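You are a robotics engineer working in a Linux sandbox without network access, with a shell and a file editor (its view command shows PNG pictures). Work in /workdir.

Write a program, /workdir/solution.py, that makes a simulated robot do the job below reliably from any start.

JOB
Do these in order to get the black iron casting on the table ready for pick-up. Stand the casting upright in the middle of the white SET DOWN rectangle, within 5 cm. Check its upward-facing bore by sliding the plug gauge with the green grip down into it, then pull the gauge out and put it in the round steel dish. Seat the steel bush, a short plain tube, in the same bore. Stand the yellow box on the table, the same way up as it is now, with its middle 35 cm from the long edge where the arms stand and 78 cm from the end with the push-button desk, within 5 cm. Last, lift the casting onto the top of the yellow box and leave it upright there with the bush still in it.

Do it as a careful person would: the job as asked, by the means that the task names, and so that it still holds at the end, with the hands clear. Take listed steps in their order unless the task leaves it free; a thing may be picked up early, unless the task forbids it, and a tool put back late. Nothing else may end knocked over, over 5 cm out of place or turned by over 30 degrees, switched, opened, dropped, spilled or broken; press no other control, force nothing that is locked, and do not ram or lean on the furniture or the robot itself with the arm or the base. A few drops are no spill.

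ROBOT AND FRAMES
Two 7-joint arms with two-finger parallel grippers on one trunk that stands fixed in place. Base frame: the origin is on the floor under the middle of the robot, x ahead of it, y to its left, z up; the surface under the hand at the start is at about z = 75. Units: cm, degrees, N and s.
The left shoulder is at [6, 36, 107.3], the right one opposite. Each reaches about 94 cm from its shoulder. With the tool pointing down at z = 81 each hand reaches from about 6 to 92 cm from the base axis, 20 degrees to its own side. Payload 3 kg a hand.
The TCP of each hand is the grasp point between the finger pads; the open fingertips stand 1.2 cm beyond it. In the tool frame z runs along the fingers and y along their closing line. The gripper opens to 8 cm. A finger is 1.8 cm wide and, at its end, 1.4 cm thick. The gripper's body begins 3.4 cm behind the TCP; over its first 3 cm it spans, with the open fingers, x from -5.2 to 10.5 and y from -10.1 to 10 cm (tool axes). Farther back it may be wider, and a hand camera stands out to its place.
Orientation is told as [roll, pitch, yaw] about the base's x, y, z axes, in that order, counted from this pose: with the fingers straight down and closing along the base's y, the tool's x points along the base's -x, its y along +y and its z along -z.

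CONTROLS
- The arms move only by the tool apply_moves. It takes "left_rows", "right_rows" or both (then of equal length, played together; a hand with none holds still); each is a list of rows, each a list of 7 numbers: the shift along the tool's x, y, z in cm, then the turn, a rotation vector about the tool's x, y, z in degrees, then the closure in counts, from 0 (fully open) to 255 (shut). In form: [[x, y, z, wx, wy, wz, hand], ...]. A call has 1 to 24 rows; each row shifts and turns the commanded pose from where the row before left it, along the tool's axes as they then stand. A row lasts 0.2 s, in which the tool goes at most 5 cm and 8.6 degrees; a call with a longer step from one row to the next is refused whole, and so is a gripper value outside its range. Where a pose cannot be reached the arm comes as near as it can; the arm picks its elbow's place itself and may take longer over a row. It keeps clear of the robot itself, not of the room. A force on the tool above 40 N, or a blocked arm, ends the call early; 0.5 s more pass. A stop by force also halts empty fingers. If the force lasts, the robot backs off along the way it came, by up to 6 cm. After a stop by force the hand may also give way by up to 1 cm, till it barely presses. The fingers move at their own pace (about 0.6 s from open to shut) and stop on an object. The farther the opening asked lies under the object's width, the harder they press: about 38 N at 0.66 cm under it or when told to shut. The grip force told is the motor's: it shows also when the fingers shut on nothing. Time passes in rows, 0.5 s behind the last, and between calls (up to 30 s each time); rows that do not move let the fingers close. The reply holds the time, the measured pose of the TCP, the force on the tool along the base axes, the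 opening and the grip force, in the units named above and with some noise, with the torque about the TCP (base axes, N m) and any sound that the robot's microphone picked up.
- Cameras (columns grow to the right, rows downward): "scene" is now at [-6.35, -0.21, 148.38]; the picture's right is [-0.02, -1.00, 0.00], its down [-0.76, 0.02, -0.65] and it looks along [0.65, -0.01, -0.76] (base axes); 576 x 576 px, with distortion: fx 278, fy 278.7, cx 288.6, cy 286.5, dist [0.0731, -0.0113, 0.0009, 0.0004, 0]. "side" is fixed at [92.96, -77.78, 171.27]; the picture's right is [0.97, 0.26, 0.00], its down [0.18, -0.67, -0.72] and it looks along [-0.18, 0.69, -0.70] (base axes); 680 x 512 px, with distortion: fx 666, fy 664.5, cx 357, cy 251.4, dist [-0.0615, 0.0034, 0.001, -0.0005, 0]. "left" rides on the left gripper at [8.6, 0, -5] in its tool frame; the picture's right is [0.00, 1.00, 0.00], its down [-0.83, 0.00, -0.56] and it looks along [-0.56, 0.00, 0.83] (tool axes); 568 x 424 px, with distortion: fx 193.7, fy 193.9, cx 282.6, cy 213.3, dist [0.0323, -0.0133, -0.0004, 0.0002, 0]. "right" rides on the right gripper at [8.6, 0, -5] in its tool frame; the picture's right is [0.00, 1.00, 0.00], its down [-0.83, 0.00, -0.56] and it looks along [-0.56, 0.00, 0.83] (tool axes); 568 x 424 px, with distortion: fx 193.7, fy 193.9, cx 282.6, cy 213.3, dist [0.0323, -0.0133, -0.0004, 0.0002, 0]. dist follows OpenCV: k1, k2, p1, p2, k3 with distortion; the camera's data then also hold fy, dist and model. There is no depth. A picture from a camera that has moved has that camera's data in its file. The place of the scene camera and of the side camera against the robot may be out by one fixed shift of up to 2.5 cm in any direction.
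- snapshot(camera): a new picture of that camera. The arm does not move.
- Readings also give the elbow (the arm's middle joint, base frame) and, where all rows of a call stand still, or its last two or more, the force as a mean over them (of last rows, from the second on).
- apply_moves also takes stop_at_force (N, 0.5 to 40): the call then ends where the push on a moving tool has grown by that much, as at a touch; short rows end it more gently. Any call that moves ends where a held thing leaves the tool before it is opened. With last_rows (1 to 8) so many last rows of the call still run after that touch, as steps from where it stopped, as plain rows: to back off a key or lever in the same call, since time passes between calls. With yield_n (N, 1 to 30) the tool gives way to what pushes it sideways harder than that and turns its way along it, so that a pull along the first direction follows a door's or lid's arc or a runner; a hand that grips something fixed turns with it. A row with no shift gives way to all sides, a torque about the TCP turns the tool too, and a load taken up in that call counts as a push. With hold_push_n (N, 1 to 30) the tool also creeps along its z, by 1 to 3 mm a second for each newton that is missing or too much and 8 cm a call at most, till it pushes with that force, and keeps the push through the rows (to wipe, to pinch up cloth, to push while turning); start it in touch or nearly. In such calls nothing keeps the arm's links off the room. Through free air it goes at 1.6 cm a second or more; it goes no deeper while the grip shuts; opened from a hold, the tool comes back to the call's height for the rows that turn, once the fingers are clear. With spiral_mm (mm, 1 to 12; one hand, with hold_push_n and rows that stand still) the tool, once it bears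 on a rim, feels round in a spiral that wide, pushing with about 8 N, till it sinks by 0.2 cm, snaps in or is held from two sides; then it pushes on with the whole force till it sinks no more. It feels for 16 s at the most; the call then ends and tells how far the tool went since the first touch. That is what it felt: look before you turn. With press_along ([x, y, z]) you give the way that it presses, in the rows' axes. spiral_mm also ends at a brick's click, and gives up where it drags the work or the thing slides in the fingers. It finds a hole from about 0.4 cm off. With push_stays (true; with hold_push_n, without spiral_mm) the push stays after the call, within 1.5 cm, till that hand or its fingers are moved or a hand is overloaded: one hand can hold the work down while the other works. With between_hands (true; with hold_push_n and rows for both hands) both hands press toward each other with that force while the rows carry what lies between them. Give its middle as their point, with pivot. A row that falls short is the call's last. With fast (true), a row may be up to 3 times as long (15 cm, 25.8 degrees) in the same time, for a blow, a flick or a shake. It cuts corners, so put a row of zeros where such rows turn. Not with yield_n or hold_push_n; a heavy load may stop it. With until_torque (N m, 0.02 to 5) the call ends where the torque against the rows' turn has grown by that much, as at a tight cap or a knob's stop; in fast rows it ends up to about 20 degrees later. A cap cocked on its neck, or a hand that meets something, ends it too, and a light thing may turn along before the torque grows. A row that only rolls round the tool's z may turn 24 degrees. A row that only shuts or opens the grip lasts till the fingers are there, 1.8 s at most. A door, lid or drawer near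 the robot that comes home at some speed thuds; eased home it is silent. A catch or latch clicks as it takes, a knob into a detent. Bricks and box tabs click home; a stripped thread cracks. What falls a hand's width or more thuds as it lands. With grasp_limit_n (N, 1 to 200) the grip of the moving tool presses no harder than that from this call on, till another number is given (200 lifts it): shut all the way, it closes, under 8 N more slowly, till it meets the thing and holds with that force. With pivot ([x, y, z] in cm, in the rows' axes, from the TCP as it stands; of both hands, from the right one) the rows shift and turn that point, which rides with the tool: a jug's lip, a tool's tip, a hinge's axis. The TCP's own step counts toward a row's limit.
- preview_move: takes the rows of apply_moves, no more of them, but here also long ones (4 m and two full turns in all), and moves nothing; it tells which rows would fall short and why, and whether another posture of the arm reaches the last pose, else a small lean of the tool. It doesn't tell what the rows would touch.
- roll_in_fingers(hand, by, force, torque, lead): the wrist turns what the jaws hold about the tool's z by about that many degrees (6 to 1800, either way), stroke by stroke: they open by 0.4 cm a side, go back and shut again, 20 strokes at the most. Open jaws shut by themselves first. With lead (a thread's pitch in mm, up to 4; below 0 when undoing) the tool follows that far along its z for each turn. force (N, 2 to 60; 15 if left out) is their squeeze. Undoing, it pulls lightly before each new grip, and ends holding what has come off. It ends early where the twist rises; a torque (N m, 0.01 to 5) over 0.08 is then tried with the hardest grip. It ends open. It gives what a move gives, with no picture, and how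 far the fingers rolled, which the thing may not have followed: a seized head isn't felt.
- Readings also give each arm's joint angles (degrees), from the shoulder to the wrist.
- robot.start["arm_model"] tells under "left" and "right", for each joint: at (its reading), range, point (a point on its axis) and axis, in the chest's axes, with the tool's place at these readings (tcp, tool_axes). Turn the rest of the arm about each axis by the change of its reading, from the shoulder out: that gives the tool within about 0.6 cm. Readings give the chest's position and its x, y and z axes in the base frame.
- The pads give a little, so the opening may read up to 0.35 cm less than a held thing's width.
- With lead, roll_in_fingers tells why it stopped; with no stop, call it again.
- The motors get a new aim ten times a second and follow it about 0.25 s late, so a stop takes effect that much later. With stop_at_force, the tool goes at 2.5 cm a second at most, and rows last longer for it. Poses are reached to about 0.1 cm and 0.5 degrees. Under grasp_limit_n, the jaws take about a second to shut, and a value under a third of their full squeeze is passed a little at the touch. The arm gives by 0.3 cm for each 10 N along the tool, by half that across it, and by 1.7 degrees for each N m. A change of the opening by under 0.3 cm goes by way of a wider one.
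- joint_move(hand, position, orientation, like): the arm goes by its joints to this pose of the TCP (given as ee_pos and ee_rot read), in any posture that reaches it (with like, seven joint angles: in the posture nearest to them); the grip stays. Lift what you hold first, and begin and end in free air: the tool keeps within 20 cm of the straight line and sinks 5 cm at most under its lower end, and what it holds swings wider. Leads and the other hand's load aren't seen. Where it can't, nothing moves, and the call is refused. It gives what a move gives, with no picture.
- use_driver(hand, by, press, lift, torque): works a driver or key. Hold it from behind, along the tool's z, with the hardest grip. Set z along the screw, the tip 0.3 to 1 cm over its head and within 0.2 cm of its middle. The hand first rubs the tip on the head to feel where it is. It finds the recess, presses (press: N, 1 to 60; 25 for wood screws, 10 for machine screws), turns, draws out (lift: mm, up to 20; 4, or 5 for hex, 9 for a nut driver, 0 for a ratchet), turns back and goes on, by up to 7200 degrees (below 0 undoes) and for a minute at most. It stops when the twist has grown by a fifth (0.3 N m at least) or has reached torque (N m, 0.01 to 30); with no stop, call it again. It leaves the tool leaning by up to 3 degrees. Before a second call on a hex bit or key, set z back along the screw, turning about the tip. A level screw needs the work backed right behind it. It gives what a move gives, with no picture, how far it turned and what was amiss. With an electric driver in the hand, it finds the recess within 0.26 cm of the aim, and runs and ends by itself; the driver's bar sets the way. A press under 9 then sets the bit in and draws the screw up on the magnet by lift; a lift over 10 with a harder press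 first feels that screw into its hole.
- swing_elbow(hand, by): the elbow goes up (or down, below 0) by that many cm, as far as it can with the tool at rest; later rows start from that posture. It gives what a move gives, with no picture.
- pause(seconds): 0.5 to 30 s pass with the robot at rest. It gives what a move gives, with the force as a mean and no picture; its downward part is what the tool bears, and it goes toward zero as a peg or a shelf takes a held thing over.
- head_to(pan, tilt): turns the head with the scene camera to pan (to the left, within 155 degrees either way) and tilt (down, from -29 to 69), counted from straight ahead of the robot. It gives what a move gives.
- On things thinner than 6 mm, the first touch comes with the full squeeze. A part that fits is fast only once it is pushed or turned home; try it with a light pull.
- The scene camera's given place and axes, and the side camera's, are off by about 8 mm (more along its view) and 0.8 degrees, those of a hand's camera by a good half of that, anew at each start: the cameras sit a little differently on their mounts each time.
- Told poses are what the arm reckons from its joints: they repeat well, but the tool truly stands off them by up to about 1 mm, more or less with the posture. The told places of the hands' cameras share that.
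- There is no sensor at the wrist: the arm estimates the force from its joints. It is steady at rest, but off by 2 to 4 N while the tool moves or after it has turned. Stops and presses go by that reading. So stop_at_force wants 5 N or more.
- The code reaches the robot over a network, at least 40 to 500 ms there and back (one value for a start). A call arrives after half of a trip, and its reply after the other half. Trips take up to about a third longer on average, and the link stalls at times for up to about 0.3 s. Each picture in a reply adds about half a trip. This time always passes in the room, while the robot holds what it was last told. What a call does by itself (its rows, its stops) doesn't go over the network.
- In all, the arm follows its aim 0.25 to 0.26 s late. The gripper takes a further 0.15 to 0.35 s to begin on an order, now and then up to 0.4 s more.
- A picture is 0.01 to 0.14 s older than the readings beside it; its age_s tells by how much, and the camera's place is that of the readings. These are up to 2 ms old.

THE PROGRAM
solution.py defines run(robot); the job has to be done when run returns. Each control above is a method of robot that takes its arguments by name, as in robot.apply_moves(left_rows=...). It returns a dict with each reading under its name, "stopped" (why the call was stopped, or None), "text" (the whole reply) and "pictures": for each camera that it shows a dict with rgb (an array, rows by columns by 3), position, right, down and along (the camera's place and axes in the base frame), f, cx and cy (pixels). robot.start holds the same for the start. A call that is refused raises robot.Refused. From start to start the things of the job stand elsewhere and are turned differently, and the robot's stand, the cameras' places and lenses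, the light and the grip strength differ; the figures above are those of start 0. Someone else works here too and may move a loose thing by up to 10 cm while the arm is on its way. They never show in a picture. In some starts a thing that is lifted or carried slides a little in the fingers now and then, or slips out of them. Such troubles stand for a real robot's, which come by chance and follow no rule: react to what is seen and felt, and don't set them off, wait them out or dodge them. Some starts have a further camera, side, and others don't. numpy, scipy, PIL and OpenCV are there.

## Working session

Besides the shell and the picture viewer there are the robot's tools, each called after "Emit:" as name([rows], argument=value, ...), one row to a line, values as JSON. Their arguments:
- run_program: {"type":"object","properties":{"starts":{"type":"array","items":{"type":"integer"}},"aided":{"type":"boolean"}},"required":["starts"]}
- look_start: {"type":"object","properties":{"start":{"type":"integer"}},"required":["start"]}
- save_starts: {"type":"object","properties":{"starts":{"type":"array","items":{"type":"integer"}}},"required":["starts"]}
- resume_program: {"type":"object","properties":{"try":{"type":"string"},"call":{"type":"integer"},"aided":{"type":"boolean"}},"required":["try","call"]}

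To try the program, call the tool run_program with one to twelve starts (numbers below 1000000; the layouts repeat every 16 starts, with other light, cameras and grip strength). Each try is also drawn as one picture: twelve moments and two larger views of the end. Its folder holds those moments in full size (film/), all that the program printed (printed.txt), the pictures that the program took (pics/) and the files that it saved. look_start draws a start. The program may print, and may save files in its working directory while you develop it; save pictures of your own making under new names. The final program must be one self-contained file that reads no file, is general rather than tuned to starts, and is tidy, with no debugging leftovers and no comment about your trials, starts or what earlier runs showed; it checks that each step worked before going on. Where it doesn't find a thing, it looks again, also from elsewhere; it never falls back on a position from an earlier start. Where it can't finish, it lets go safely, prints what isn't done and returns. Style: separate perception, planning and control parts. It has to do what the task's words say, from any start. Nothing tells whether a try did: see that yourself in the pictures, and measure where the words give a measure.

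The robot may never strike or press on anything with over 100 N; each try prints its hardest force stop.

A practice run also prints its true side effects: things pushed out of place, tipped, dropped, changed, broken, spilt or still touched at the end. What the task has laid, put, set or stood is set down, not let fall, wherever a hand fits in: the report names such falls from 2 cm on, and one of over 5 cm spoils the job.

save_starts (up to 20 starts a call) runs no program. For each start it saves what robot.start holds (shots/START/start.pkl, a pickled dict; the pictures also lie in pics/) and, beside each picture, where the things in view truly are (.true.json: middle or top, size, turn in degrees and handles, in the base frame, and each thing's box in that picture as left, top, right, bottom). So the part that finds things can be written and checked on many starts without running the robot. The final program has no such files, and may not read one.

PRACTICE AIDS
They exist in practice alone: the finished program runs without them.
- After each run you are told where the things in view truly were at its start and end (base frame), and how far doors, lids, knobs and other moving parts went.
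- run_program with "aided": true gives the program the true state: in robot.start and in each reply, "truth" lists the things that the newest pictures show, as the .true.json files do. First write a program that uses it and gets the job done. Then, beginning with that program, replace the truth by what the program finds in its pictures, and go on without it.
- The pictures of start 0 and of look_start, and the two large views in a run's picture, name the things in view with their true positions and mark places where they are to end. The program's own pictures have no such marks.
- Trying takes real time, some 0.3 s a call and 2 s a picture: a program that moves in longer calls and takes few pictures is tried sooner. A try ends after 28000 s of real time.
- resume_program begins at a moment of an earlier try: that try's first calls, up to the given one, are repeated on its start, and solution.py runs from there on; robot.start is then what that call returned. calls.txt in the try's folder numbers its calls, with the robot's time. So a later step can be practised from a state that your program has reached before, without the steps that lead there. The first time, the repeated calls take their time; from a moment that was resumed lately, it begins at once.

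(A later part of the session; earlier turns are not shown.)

```bash
cd /workdir && wc -l src/*.py && cat build.sh && cat src/0_shapes.py && cat src/1_perception.py
```

```text
  156 src/0_shapes.py
  345 src/1_perception.py
   45 src/1_truth.py
  582 src/2_planning.py
  172 src/3_control.py
  520 src/4_job.py
   89 src/9_debug.py
 1909 total
#!/bin/bash
cd /workdir/src
P=1_perception.py; [ "$1" = truth ] && P=1_truth.py
if [ "$1" = final ]; then cat 0_shapes.py $P 2_planning.py 3_control.py 4_job.py > ../solution.py
else cat 0_shapes.py $P 2_planning.py 3_control.py 4_job.py 9_debug.py > ../solution.py; fi
python -m py_compile ../solution.py
"""Get the iron casting ready for pick-up.

The casting is heavier than one hand's payload, so both hands carry it, each by one of its long walls.
One hand takes the plug gauge and the bush by their tops and feels them into the bore. The yellow box
is pinched at a free edge and drawn to its place.

Lengths are in cm, angles in degrees, forces in N, all in the base frame unless said otherwise.
A *place* is [x, y, z, yaw] of a thing's foot. A *pose* is [x, y, z, yaw, tilt] of a TCP: the fingers
point down, lean by tilt toward the heading yaw, and close along the level line across that heading.
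"""
import itertools
from dataclasses import dataclass

import cv2
import numpy as np
from scipy import ndimage, optimize
from scipy.spatial.transform import Rotation

# ======================================================================================================
# Shapes of the things, each in its own frame
# ======================================================================================================

SIDES = ("left", "right")
TABLE = 75.0
BOX_FROM_EDGE, BOX_FROM_END = 35.0, 78.0
TOLERANCE = 5.0

# From the middle of the rectangle: about where the table's corner at the push-button desk is, and the part of
# the table on which things are sought.
TABLE_CORNER = (-36.0, 41.0, 0.0)
TABLE_MIDDLE, TABLE_REACH = (-5.0, -20.0, 0.0), (31.0, 61.0)

# Casting: the origin lies under the bore, x points to its closed end and y to its tall wall.
CASTING_MIDDLE = (3.5, 0.35, 0.0)
CASTING_WEIGHT = 31.0
BORE_TOP, BORE_BOTTOM = 5.0, 1.2
TALL_WALL_GRIP, LOW_WALL_GRIP = (-0.3, 4.5, 8.4), (5.0, -3.5, 4.2)

# Box: the origin lies under its middle and its open side faces -x.
BOX_TOP = 21.6
BOX_TOP_MIDDLE = (0.8, 0.0, BOX_TOP)

DISH_RIM, DISH_FLOOR = 4.2, 1.4

# How high a peg's foot stands in each of its homes, and how high it comes in. A spot is a free place on the table.
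SEATS = {"casting": BORE_BOTTOM, "dish": DISH_FLOOR, "spot": 0.0}
ENTRIES = {"casting": BORE_TOP + 2.6, "dish": DISH_RIM + 2.0, "spot": 3.0}


@dataclass(frozen=True)
class Peg:
    """An upright cylinder that goes into the bore."""
    length: float
    width: float
    pinch: float  # how much of its upper end the fingers take
    waist: float  # how far from its foot they take it when it lies
    waist_width: float


PEGS = {"gauge": Peg(10.4, 3.2, 2.2, 5.8, 1.8), "bush": Peg(5.2, 2.8, 2.6, 3.9, 2.8)}

# Solids are upright prisms: x from, x to, y from, y to, top, and a radius added round them.
SOLIDS = {
    "casting": [(-4.0, 11.0, -4.65, 5.35, 1.2, 0), (0, 0, 0, 0, BORE_TOP, 2.2), (-3.5, 7.5, -4.4, -2.6, 5.0, 0),
                (7.0, 10.8, -3.5, 5.2, 4.4, 0), (-2.2, 1.8, 3.7, 5.3, 9.9, 0), (1.8, 2.8, 3.7, 5.3, 9.2, 0),
                (2.8, 3.8, 3.7, 5.3, 8.2, 0), (3.8, 5.0, 3.7, 5.3, 7.3, 0), (5.0, 8.3, 3.7, 5.3, 6.2, 0),
                (-4.0, -2.9, 1.3, 4.9, 6.45, 0), (-4.0, -1.2, 0.5, 3.7, 5.7, 0)],
    "gauge": [(0, 0, 0, 0, 10.4, 1.6)],
    "bush": [(0, 0, 0, 0, 5.2, 1.4)],
    "lying gauge": [(-4.2, 4.2, 0, 0, 3.2, 1.6)],
    "lying bush": [(-1.8, 1.8, 0, 0, 2.8, 1.4)],
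    "dish": [(0, 0, 0, 0, DISH_RIM, 7.5)],
    "spot": [],
    "pole": [(0, 0, 0, 0, 160, 4.5)],
    "box": [(-6.4, 7.8, -12.5, 12.5, BOX_TOP, 0), (-7.8, -6.4, -12.5, -12.2, BOX_TOP, 0),
            (-7.8, -6.4, 12.2, 12.5, BOX_TOP, 0)],
    # The furniture of the cell, from the middle of the rectangle: table, push-button desk, small parts,
    # the fences at both ends, the machine's low fixture and its tall parts.
    "area": [(-200, 200, -200, 200, 0, 0), (-8, 30, 26, 45, 10.5, 0), (13, 60, -17, 45, 3.3, 0), (19, 32, -36, -17, 3.3, 0),
             (-46, 200, 41, 200, 200, 0), (-46, 200, -200, -100, 200, 0), (19, 200, -200, -67, 14, 0),
             (35, 200, -200, -67, 200, 0), (48, 200, -200, 200, 200, 0)],
}


def lying(place):
    """A lying peg's place is under its middle, heads toward its foot and has its tilt as a fifth number."""
    return len(place) > 4


def shape_of(name, place):
    return "lying " + name if lying(place) else name


def to_base(place, points):
    """Points given in the frame of a place (or of many places), in the base frame."""
    place, points = np.asarray(place, float), np.asarray(points, float)
    c, s = np.cos(np.radians(place[..., 3])), np.sin(np.radians(place[..., 3]))
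    x, y, z = points[..., 0], points[..., 1], points[..., 2]
    return np.stack(np.broadcast_arrays(c * x - s * y, s * x + c * y, z), -1) + place[..., :3]


def to_local(place, points):
    return to_base([0, 0, 0, -place[3]], np.asarray(points, float) - place[:3])


def gap_to(name, place, points):
    """The distance from points to a thing."""
    local = to_local(place, points).astype(np.float32)
    gap = np.full(local.shape[:-1], np.inf, np.float32)
    for x0, x1, y0, y1, top, radius in SOLIDS[shape_of(name, place)]:
        dx = np.maximum(np.abs(local[..., 0] - (x0 + x1) / 2) - (x1 - x0) / 2, 0)
        dy = np.maximum(np.abs(local[..., 1] - (y0 + y1) / 2) - (y1 - y0) / 2, 0)
        aside = np.maximum(np.sqrt(dx * dx + dy * dy) - radius, 0)
        above = np.maximum(local[..., 2] - top, 0)
        gap = np.minimum(gap, np.sqrt(aside * aside + above * above))
    return gap


def attitude(poses):
    """The tool's axes, as columns, at one or many poses."""
    yaw, tilt = np.radians(poses[..., 3]), np.radians(poses[..., 4])
    c, s, ct, st = np.cos(yaw), np.sin(yaw), np.cos(tilt), np.sin(tilt)
    return np.stack([np.stack([-ct * c, -ct * s, -st], -1), np.stack([-s, c, 0 * c], -1),
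                     np.stack([st * c, st * s, -ct], -1)], -1)


def shifted(pose, by):
    out = np.array(pose, float)
    out[:3] += by
    return out


def raised(pose, height):
    return shifted(pose, (0, 0, height))


def at_height(pose, height):
    return raised(pose, height - pose[2])


def drawn_back(pose, distance):
    return shifted(pose, -distance * attitude(pose)[:, 2])


def wrap(angle, about=0.0):
    return (angle - about + 180) % 360 - 180 + about


def apart(a, b):
    """The level distance between two points, places or poses."""
    return float(np.hypot(a[0] - b[0], a[1] - b[1]))


class Setback(Exception):
    """A step did not go as planned and has to be taken up again."""


# ======================================================================================================
# Perception
# ======================================================================================================
# Each thing is known by an outline: short pieces of its edges, in its own frame. Places are rated by how
# well the gradients of some pictures agree with the outline there, and the best of them are then fitted
# to the edges themselves.

LIGHT, GREEN, YELLOW, ANY = range(4)  # what is stronger on one side of an edge; ANY is light on either side
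SHADES = np.array([(0.3, 0.5, 0.2), (-0.8, 0.8, 0), (0.3, 0.3, -0.6)], np.float32)  # from the logarithms of R, G, B
FULL_SHADES = np.array([9, 0.4, 0.7], np.float32)
FAINT = 0.035  # a gradient that counts as half an edge
UP, FRONT = (0, 0, 1), (1, 0, 0)
FINGER_ROW = 0.655  # under this share of its height, a hand's picture shows the hand


def pieces(points, tangents, facing, shade):
    """Rows of an outline. A piece shows from the side that it faces, and then has the shade to its left."""
    tangents = tangents / np.linalg.norm(tangents, axis=-1, keepdims=True)
    return np.column_stack([points, *(np.broadcast_to(each, points.shape) for each in (tangents, facing)),
                            np.full(len(points), shade)]).astype(np.float32)


def chain(corners, shade, spacing, facing=UP):
    corners, rows = np.array(corners, float), []
    for start, end in zip(corners, corners[1:]):
        count = max(1, round(np.linalg.norm(end - start) / spacing))
        rows.append(pieces(start + np.outer((np.arange(count) + 0.5) / count, end - start), end - start, facing, shade))
    return np.vstack(rows)


def wall_edges(corners, shade, spacing, side):
    """Edges that show from their left (side 1) or from their right (side -1) alone."""
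    rows = chain(corners, shade, spacing)
    rows[:, 6:9] = side * np.cross(UP, rows[:, 3:6])
    return rows


def oblong(x0, x1, y0, y1, z):
    return [(x0, y0, z), (x1, y0, z), (x1, y1, z), (x0, y1, z), (x0, y0, z)]


def arc(height, radius, shade, count, span=360, facing=UP, centre=(0, 0)):
    """A level arc about the x axis, with the shade inside; with a span under 0, outside."""
    turn = np.radians(span * ((np.arange(count) + 0.5) / count - 0.5))
    out = np.column_stack([np.cos(turn), np.sin(turn), 0 * turn])
    return pieces((*centre, height) + radius * out, np.sign(span) * np.cross(UP, out), facing, shade)


def flanks(radius, low, high, shade, spacing, facing=FRONT):
    """The two sides of a cylinder, whose front is always turned to the camera."""
    return np.vstack([chain([(0, radius, low), (0, radius, high)], shade, spacing, facing),
                      chain([(0, -radius, high), (0, -radius, low)], shade, spacing, facing)])


def box_outline():
    """The bright top with its notch, and the yellow walls against what lies behind them."""
    top = [(x, y, BOX_TOP) for x, y in ((-6.5, -12.4), (7.7, -12.4), (7.7, 12.4), (-6.5, 12.4), (-6.5, 10.3),
                                        (-3.5, 10.3), (-3.5, 2.9), (-6.5, 2.9), (-6.5, -12.4))]
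    rows = [chain(top, LIGHT, 1.2), wall_edges(oblong(-6.5, 7.7, -12.4, 12.4, 0), YELLOW, 1.8, -1)]
    corners, rise = np.array(oblong(-7.7, 7.7, -12.4, 12.4, 0)), (0, 0, BOX_TOP - 1)
    for start, end in zip(corners, corners[1:]):
        outward = np.cross(end - start, UP)
        rows += [chain([start + rise, start], YELLOW, 3, outward), chain([end, end + rise], YELLOW, 3, outward)]
    return rows


def casting_outline():
    """The bright ring round the bore, the white pad, the washer, and the dark body against what lies behind it."""
    base = [(-3.7, -4.3, 0), (-3.7, 5.3, 0), (10.7, 5.3, 0), (10.7, -1.2, 0), (7.4, -4.3, 0), (-3.7, -4.3, 0)]
    crest = [(-1.0, 5.2, 9.9), (1.6, 5.2, 9.8), (5.2, 5.2, 6.2), (8.2, 5.2, 6.1), (8.6, 5.2, 4.5), (10.7, 5.2, 4.4),
             (10.7, -1.2, 4.2), (7.4, -4.3, 4.9)]
    return [arc(BORE_TOP, 2.17, LIGHT, 36), arc(BORE_TOP, 1.55, ANY, 12), arc(2.0, 1.03, LIGHT, 10, centre=(6, 0.4)),
            chain(oblong(2.27, 6.55, -4.08, -2.95, BORE_TOP), LIGHT, 0.35), wall_edges(base, LIGHT, 1.3, 1),
            wall_edges(crest, LIGHT, 1.0, -1), wall_edges([(2.2, -4.3, 4.9), (-3.4, -4.3, 4.9)], LIGHT, 1.0, -1)]


def gauge_outline():
    """The steel head and plug, and the green grip as far as the head does not hide it."""
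    steel = [arc(10.4, 1.55, ANY, 16), flanks(1.55, 9.4, 10.4, ANY, 0.5), arc(9.4, 1.55, ANY, 4, 160, FRONT),
             flanks(1.5, 0, 2.6, ANY, 1.3), arc(2.6, 1.5, ANY, 4, 200, FRONT), arc(0, 1.5, ANY, 4, 160, FRONT)]
    grip = [flanks(0.88, z, z + 0.9, GREEN, 0.2, (8.6 - z, 0, -1.25)) for z in np.arange(2.6, 7.5, 0.9)]
    return steel + grip + [arc(9.0, 1.55, GREEN, 6, -50, FRONT), arc(2.6, 0.95, GREEN, 6, 140, (6, 0, -0.6))]


OUTLINES = {name: np.vstack(rows) for name, rows in {
    "area": [chain(oblong(-10.8, 10.8, -21, 21, 0), LIGHT, 1.2), chain(oblong(-10, 10, -20.2, 20.2, 0)[::-1], LIGHT, 1.2)],
    # From the corner at the push-button desk: the long edge, the end and the dark strip along the end.
    "table": [chain([(0, 0, 0), (0, -100, 0)], ANY, 2.5), chain([(0, 0, 0), (28, 0, 0)], ANY, 0.8),
              chain([(0, -4.6, 0), (28, -4.6, 0)], ANY, 0.8)],
    "box": box_outline(),
    "casting": casting_outline(),
    "ring": [arc(BORE_TOP, 2.17, LIGHT, 24)],
    "dish": [arc(DISH_RIM, 7.5, ANY, 40), arc(DISH_FLOOR, 6.25, ANY, 32)],
    "gauge": gauge_outline(),
    "lying gauge": gauge_outline(),
    "bush": [arc(5.2, 0.48, LIGHT, 8, -360), arc(5.2, 0.73, LIGHT, 12), arc(5.2, 1.2, LIGHT, 16, -360),
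             flanks(1.4, 0, 5.2, ANY, 0.65), arc(0, 1.4, ANY, 6, 160, FRONT)],
    "lying bush": [flanks(1.4, 0, 5.2, ANY, 0.45), arc(0, 1.4, ANY, 10, 160, FRONT), arc(5.2, 1.4, ANY, 10, 160, FRONT),
                   arc(5.2, 1.25, LIGHT, 12, -360, (-0.4, 0, 1))]}.items()}
# For each thing: the step and the turn of the grid on which it is sought, and the least evidence for it
# in a close look and in a survey.
SEARCHES = {"box": (3.0, 12, 0.18, 0.3), "casting": (0.4, 6, 0.2, 0.65), "dish": (0.9, 0, 0.32, 0.7),
            "gauge": (0.6, 0, 0.18, 0.45), "bush": (0.3, 0, 0.36, 0.5),
            "lying gauge": (0.9, 15, 0.22, 0.45), "lying bush": (0.8, 18, 0.25, 0.5)}


def frames(shape, places, eye):
    """The origins and axes of an outline at many places. Round things turn their front to the eye."""
    origins, heading = places[:, :3], to_base(places[:, :4] * (0, 0, 0, 1), FRONT)
    spine, name = np.broadcast_to(UP, origins.shape), shape.split()[-1]
    if shape != name:
        nearer_end = np.where(((eye - origins) * heading).sum(1, keepdims=True) > 0, 1, -1)
        spine = heading * (nearer_end if name == "bush" else -1)
        origins = origins + (0, 0, PEGS[name].width / 2) - spine * PEGS[name].length / 2
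    if name in PEGS:
        heading = np.cross(spine, np.cross(eye - origins, spine)) + 1e-6
        heading /= np.linalg.norm(heading, axis=1, keepdims=True)
    return origins, np.stack([heading, np.cross(spine, heading), spine], 2)


class View:
    """A picture, freed of distortion, and the camera that took it."""

    def __init__(self, camera, picture, error):
        self.camera = camera
        self.lens = np.array([[picture["f"], 0, picture["cx"]], [0, picture["fy"], picture["cy"]], [0, 0, 1]])
        self.told_point = np.array(picture["position"], float)
        self.told_axes = Rotation.from_matrix(np.array([picture[axis] for axis in ("right", "down", "along")]).T)
        self.mount(error)
        rgb = picture["rgb"].astype(np.float32)
        flat = cv2.undistort(np.dstack([rgb, np.ones_like(rgb[..., 0])]), self.lens, np.array(picture["dist"], float))
        self.shades = np.minimum(np.log(flat[..., :3] + 12) @ SHADES.T, FULL_SHADES)
        self.clear = ndimage.binary_erosion(flat[..., 3] > 0.99, iterations=3)
        if camera in SIDES:
            self.clear[int(FINGER_ROW * len(rgb)):] = False
        self.blur = self.gradients = None

    def mount(self, error):
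        """Corrects the camera's told place by a shift and a turn, both in its own axes."""
        self.error = error
        self.point = self.told_point + self.told_axes.apply(error[:3])
        self.axes = (self.told_axes * Rotation.from_rotvec(error[3:], degrees=True)).as_matrix()

    def hide(self, points):
        """Leaves out the part of the picture that a convex thing covers."""
        seen = (points - self.point) @ self.axes @ self.lens.T
        hull = cv2.convexHull(np.int32(seen[:, :2] / seen[:, 2:]))
        self.clear = cv2.fillConvexPoly(self.clear.astype(np.uint8), hull, 0) > 0

    def project(self, shape, places):
        """An outline at many places: the columns and rows of its pieces, their normals toward their shades, and
        their weights, which fall where a piece looks short and are 0 where it faces away."""
        outline, (origins, axes) = OUTLINES[shape], frames(shape, places, self.point)
        turns = (self.lens @ self.axes.T @ axes).astype(np.float32).reshape(-1, 3)
        offsets = ((origins - self.point) @ self.axes @ self.lens.T).astype(np.float32).reshape(-1, 1)
        u, v, depth = (turns @ outline[:, :3].T + offsets).reshape(len(origins), 3, -1).swapaxes(0, 1)
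        du, dv, deeper = (turns @ outline[:, 3:6].T).reshape(len(origins), 3, -1).swapaxes(0, 1)
        eye = ((self.point - origins)[:, None] @ axes)[:, 0].astype(np.float32)
        shown = (eye @ outline[:, 6:9].T > (outline[:, :3] * outline[:, 6:9]).sum(1)) & (depth > 2)
        depth = np.maximum(depth, 2)
        u, v = u / depth, v / depth
        du, dv = du - u * deeper, dv - v * deeper
        length = np.sqrt(du * du + dv * dv) + 1e-6
        return u, v, dv / length, -du / length, shown * np.minimum(length / depth / 6, 1)

    def across(self, shape, u, v, nu, nv, blur):
        """The gradient across the pieces of an outline and along them at these pixels, and where it is valid."""
        if blur != self.blur:
            down, right = np.gradient(blur * cv2.GaussianBlur(self.shades, (0, 0), blur), axis=(0, 1))
            layers = np.stack([right, down, np.ones_like(down)], -1) * self.clear[..., None, None]
            self.blur, self.gradients = blur, np.vstack(np.moveaxis(layers, 2, 0))
        rows = np.clip(v, 0, len(self.clear) - 1) + OUTLINES[shape][:, 9] % ANY * len(self.clear)
        right, down, valid = np.moveaxis(cv2.remap(self.gradients, u, rows, cv2.INTER_LINEAR), 2, 0)
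        return right * nu + down * nv, right * nv - down * nu, valid

    def nearest_edges(self, shape, place, reach):
        """For each piece of an outline: its normal, how far along that normal the picture has an edge within
        some pixels of it, and how clear that edge is."""
        u, v, nu, nv, weight = (each[0] for each in self.project(shape, place[None]))
        offsets = np.arange(-reach, reach + 0.1, 0.5, dtype=np.float32)[:, None]
        across, along, valid = self.across(shape, u + offsets * nu, v + offsets * nv, nu, nv, 1.0)
        strength = np.where(OUTLINES[shape][:, 9] == ANY, np.abs(across), across)
        before, at, after = strength[:-2], strength[1:-1], strength[2:]
        clarity = np.clip(at - np.abs(along[1:-1]), 0, None) * (at >= before) * (at > after) * (valid.min(0) > 0.99)
        clarity = weight * clarity ** 2 / (clarity ** 2 + FAINT ** 2)
        peak = (clarity * (1 - 0.5 * np.abs(offsets[1:-1]) / reach)).argmax(0), np.arange(len(u))
        between = np.clip(0.25 * (before - after) / np.minimum(before - 2 * at + after, -1e-6), -0.5, 0.5)
        return nu, nv, u * nu + v * nv + (offsets[1:-1] + between)[peak], clarity[peak]


def rate(shape, views, places, step=0.0):
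    """How well pictures bear out an outline at many places that lie a step apart: the mean agreement of the
    pieces in sight, from -1 to 1, and how many whole outlines are in sight."""
    agreement, seen = np.zeros(len(places)), np.zeros(len(places))
    signed = OUTLINES[shape][:, 9] != ANY
    for view in views:
        blur = max(1.0, round(step * view.lens[0, 0] / (abs(view.point[2] - places[0, 2]) + 8)) / 2)
        for part in np.array_split(np.arange(len(places)), 1 + len(places) * len(signed) // 60000):
            *pixels, weight = view.project(shape, places[part])
            across, along, valid = view.across(shape, *pixels, blur)
            match = np.where(signed, across * np.abs(across), across * across - along * along)
            agreement[part] += (weight * valid * match / (across * across + along * along + FAINT ** 2)).mean(1)
            seen[part] += (weight * valid).mean(1)
    return agreement / (seen + 0.1), seen


def evidence(shape, views, places, step=0.0, without=()):
    """The evidence for a thing at many places. What shows also in some views without the thing does not count."""
    agreement, seen = rate(shape, views, places, step)
    return (agreement - np.maximum(rate(shape, without, places, step)[0], 0)) * (seen + 0.1) / np.sqrt(seen + 0.3)


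def best_places(shape, views, places, step, count, without=()):
    """The places with the most evidence, no two of them alike."""
    ranking, best = places[np.argsort(-evidence(shape, views, places, step, without))[:400 * count]], []
    while len(ranking) and len(best) < count:
        best.append(ranking[0])
        off = ranking - ranking[0]
        ranking = ranking[(np.linalg.norm(off[:, :3], axis=1) > 3 * step) | (np.abs(wrap(off[:, 3])) > 25)]
    return best


def fit(shape, views, place, reaches=(4, 3, 2, 1.5), doubts=(1, 1, 0, 5), calibrating=False):
    """Moves a place, by about as much as it is in doubt, till the outline lies on the pictures' edges.

    Calibrating, the hands' cameras move too.
    """
    def unpack(shift):
        shift = shift * spread
        for view in views if calibrating else ():
            view.mount(shift[4:].reshape(2, 6)[SIDES.index(view.camera)])
        return place + np.pad(shift[:4], (0, len(place) - 4))

    def positions(shift):
        moved = unpack(shift)[None]
        u, v = np.hstack([np.vstack(view.project(shape, moved)[:2]) for view in views])
        return u * nu + v * nv

    spread = np.array([*doubts] + [0.5] * 12 * calibrating)
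    shift, unit = np.zeros(len(spread)), np.eye(len(spread))
    for reach in reaches:
        start = unpack(shift)
        nu, nv, edges, clarity = np.hstack([np.vstack(view.nearest_edges(shape, start, reach)) for view in views])
        now = positions(shift)
        slopes = np.column_stack([(positions(shift + 0.02 * nudge) - now) / 0.02 for nudge in unit])
        step = np.zeros(len(spread))
        for _ in range(8):
            weighted = slopes.T * clarity / (1 + ((now + slopes @ step - edges) / (0.2 + reach / 8)) ** 2)
            step = -np.linalg.solve(weighted @ slopes + 0.3 * unit, weighted @ (now - edges) + 0.3 * shift)
        shift += step
    return unpack(shift)


def grid(middle, reach, step, yaws=(0,)):
    """Places round a place, at its level."""
    xs, ys = (np.arange(-round(far / step), round(far / step) + 1) * step for far in np.broadcast_to(reach, 2))
    offsets = np.stack(np.meshgrid(xs, ys, 0, yaws, *[0] * (len(middle) - 4)), -1)
    return offsets.reshape(-1, len(middle)) + middle


def narrow_down(shape, views, places, yaws, without):
    """The few places, near those of a grid and turned by one of some yaws, where a thing most likely is."""
    step, turn = SEARCHES[shape][:2]
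    if shape == "casting":
        rings = best_places("ring", views, places, step, 24)
        places = np.vstack([grid(place, step / 2, step / 2, yaws) for place in rings])
    else:
        places = np.vstack([places + np.eye(places.shape[1])[3] * yaw for yaw in yaws])
    while step > 0.45:
        places = np.vstack([grid(place, step, step / 2, np.unique([-turn / 2, 0, turn / 2]))
                            for place in best_places(shape, views, places, step, 10, without)])
        step, turn = step / 2, turn / 2
    places = best_places(shape, views, places, step, 4, without)
    return places + [place + (0, 0, 0, 180) for place in places[:2] if shape == "box"]


class Eyes:
    """Takes pictures and finds the things in them."""

    def __init__(self, rig):
        self.rig = rig
        self.mounts = {}  # for each hand, how its camera is off its told place
        self.first_views = []  # of the table before anything was moved

    def take(self, camera):
        return View(camera, self.rig.picture(camera), self.mounts.get(camera, np.zeros(6)))

    def rough_area(self):
        """The place of the rectangle as the head's camera sees it, or None."""
        views = [self.take("scene")]
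        ahead = grid(np.array([65, 0, TABLE, 0.0]), (30, 45), 0.7, (-6, -3, 0, 3, 6))
        area = fit("area", views, best_places("area", views, ahead, 0.7, 1)[0])
        return area if rate("area", views, area[None])[0][0] > 0.2 else None

    def calibrate(self, views, area):
        """Finds how the hands' cameras sit from their views of the rectangle. Returns its exact place, or None."""
        area = best_places("area", views, grid(area, 9, 0.5), 1.0, 1)[0]
        area = fit("area", views, area, (14, 10, 6, 4, 2, 1.5), calibrating=True)
        for side in SIDES:
            agreement, seen = rate("area", [view for view in views if view.camera == side], area[None])
            if agreement[0] < 0.55 or seen[0] < 0.8:
                return None
        self.mounts, self.first_views = {view.camera: view.error for view in views}, views
        return area

    @staticmethod
    def table_corner(views, area):
        """Where the long edge at the arms meets the end with the push-button desk."""
        about = np.array([*to_base(area, TABLE_CORNER), area[3]])
        return best_places("table", views, grid(about, 6, 0.25), 0.4, 1)[0]

    def find(self, name, views, places, near=None):
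        """The place of a thing, anywhere on the table or round the place where it was; None if it does not show."""
        shapes = [name, "lying " + name][:1 + (name in PEGS)] if near is None else [shape_of(name, near)]
        for shape in shapes if views else ():
            strength, place = self.likeliest(name, shape, views, places, near)
            if strength > SEARCHES[shape][2 + (near is None)]:
                return place
        return None

    def likeliest(self, name, shape, views, places, near=None):
        """The evidence for the likeliest place of a thing in one of its shapes, and that place."""
        step, turn = SEARCHES[shape][:2]
        middle, reach = (to_base(places["area"], TABLE_MIDDLE), TABLE_REACH) if near is None else (near, 12)
        yaws = [0]
        if turn:
            yaws = np.arange(0, 180 if name == "bush" else 360, turn) if near is None else near[3] + np.arange(-36, 37, turn)
        without, upright = (self.first_views, (0, 90)) if shape != name else ((), (0,))
        groups = [grid(np.array([*middle[:2], TABLE, *upright]), reach, step)]
        if name == "casting" and "box" in places:
            groups.append(grid(np.array([*raised(places["box"], BOX_TOP)[:3], 0]), 14, step))
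        if name in PEGS:
            for thing in ("box", "casting", "dish"):
                groups[0] = groups[0][gap_to(thing, places[thing], groups[0][:, :3] + (0, 0, 0.5)) > 0]
            groups.append(grid(np.array([*raised(places["dish"], DISH_FLOOR)[:3], *upright]), 4.5, step))
        if shape in PEGS:
            groups += [grid(raised(places["casting"], foot), 0.3, step) for foot in np.arange(BORE_BOTTOM, BORE_TOP, 0.9)]
        groups = [group[(np.abs(group[:, :2] - middle[:2]) < np.add(reach, step)).all(1)] for group in groups]
        likely = [place for group in groups if len(group) for place in narrow_down(shape, views, group, yaws, without)]
        likely = np.array([fit(shape, views, place) for place in likely + [near] * (near is not None)])
        strengths = evidence(shape, views, likely, without=without)
        if near is not None:
            strengths[-1] *= 1.25  # things mostly stay where they are
        return strengths.max(), likely[strengths.argmax()]
```

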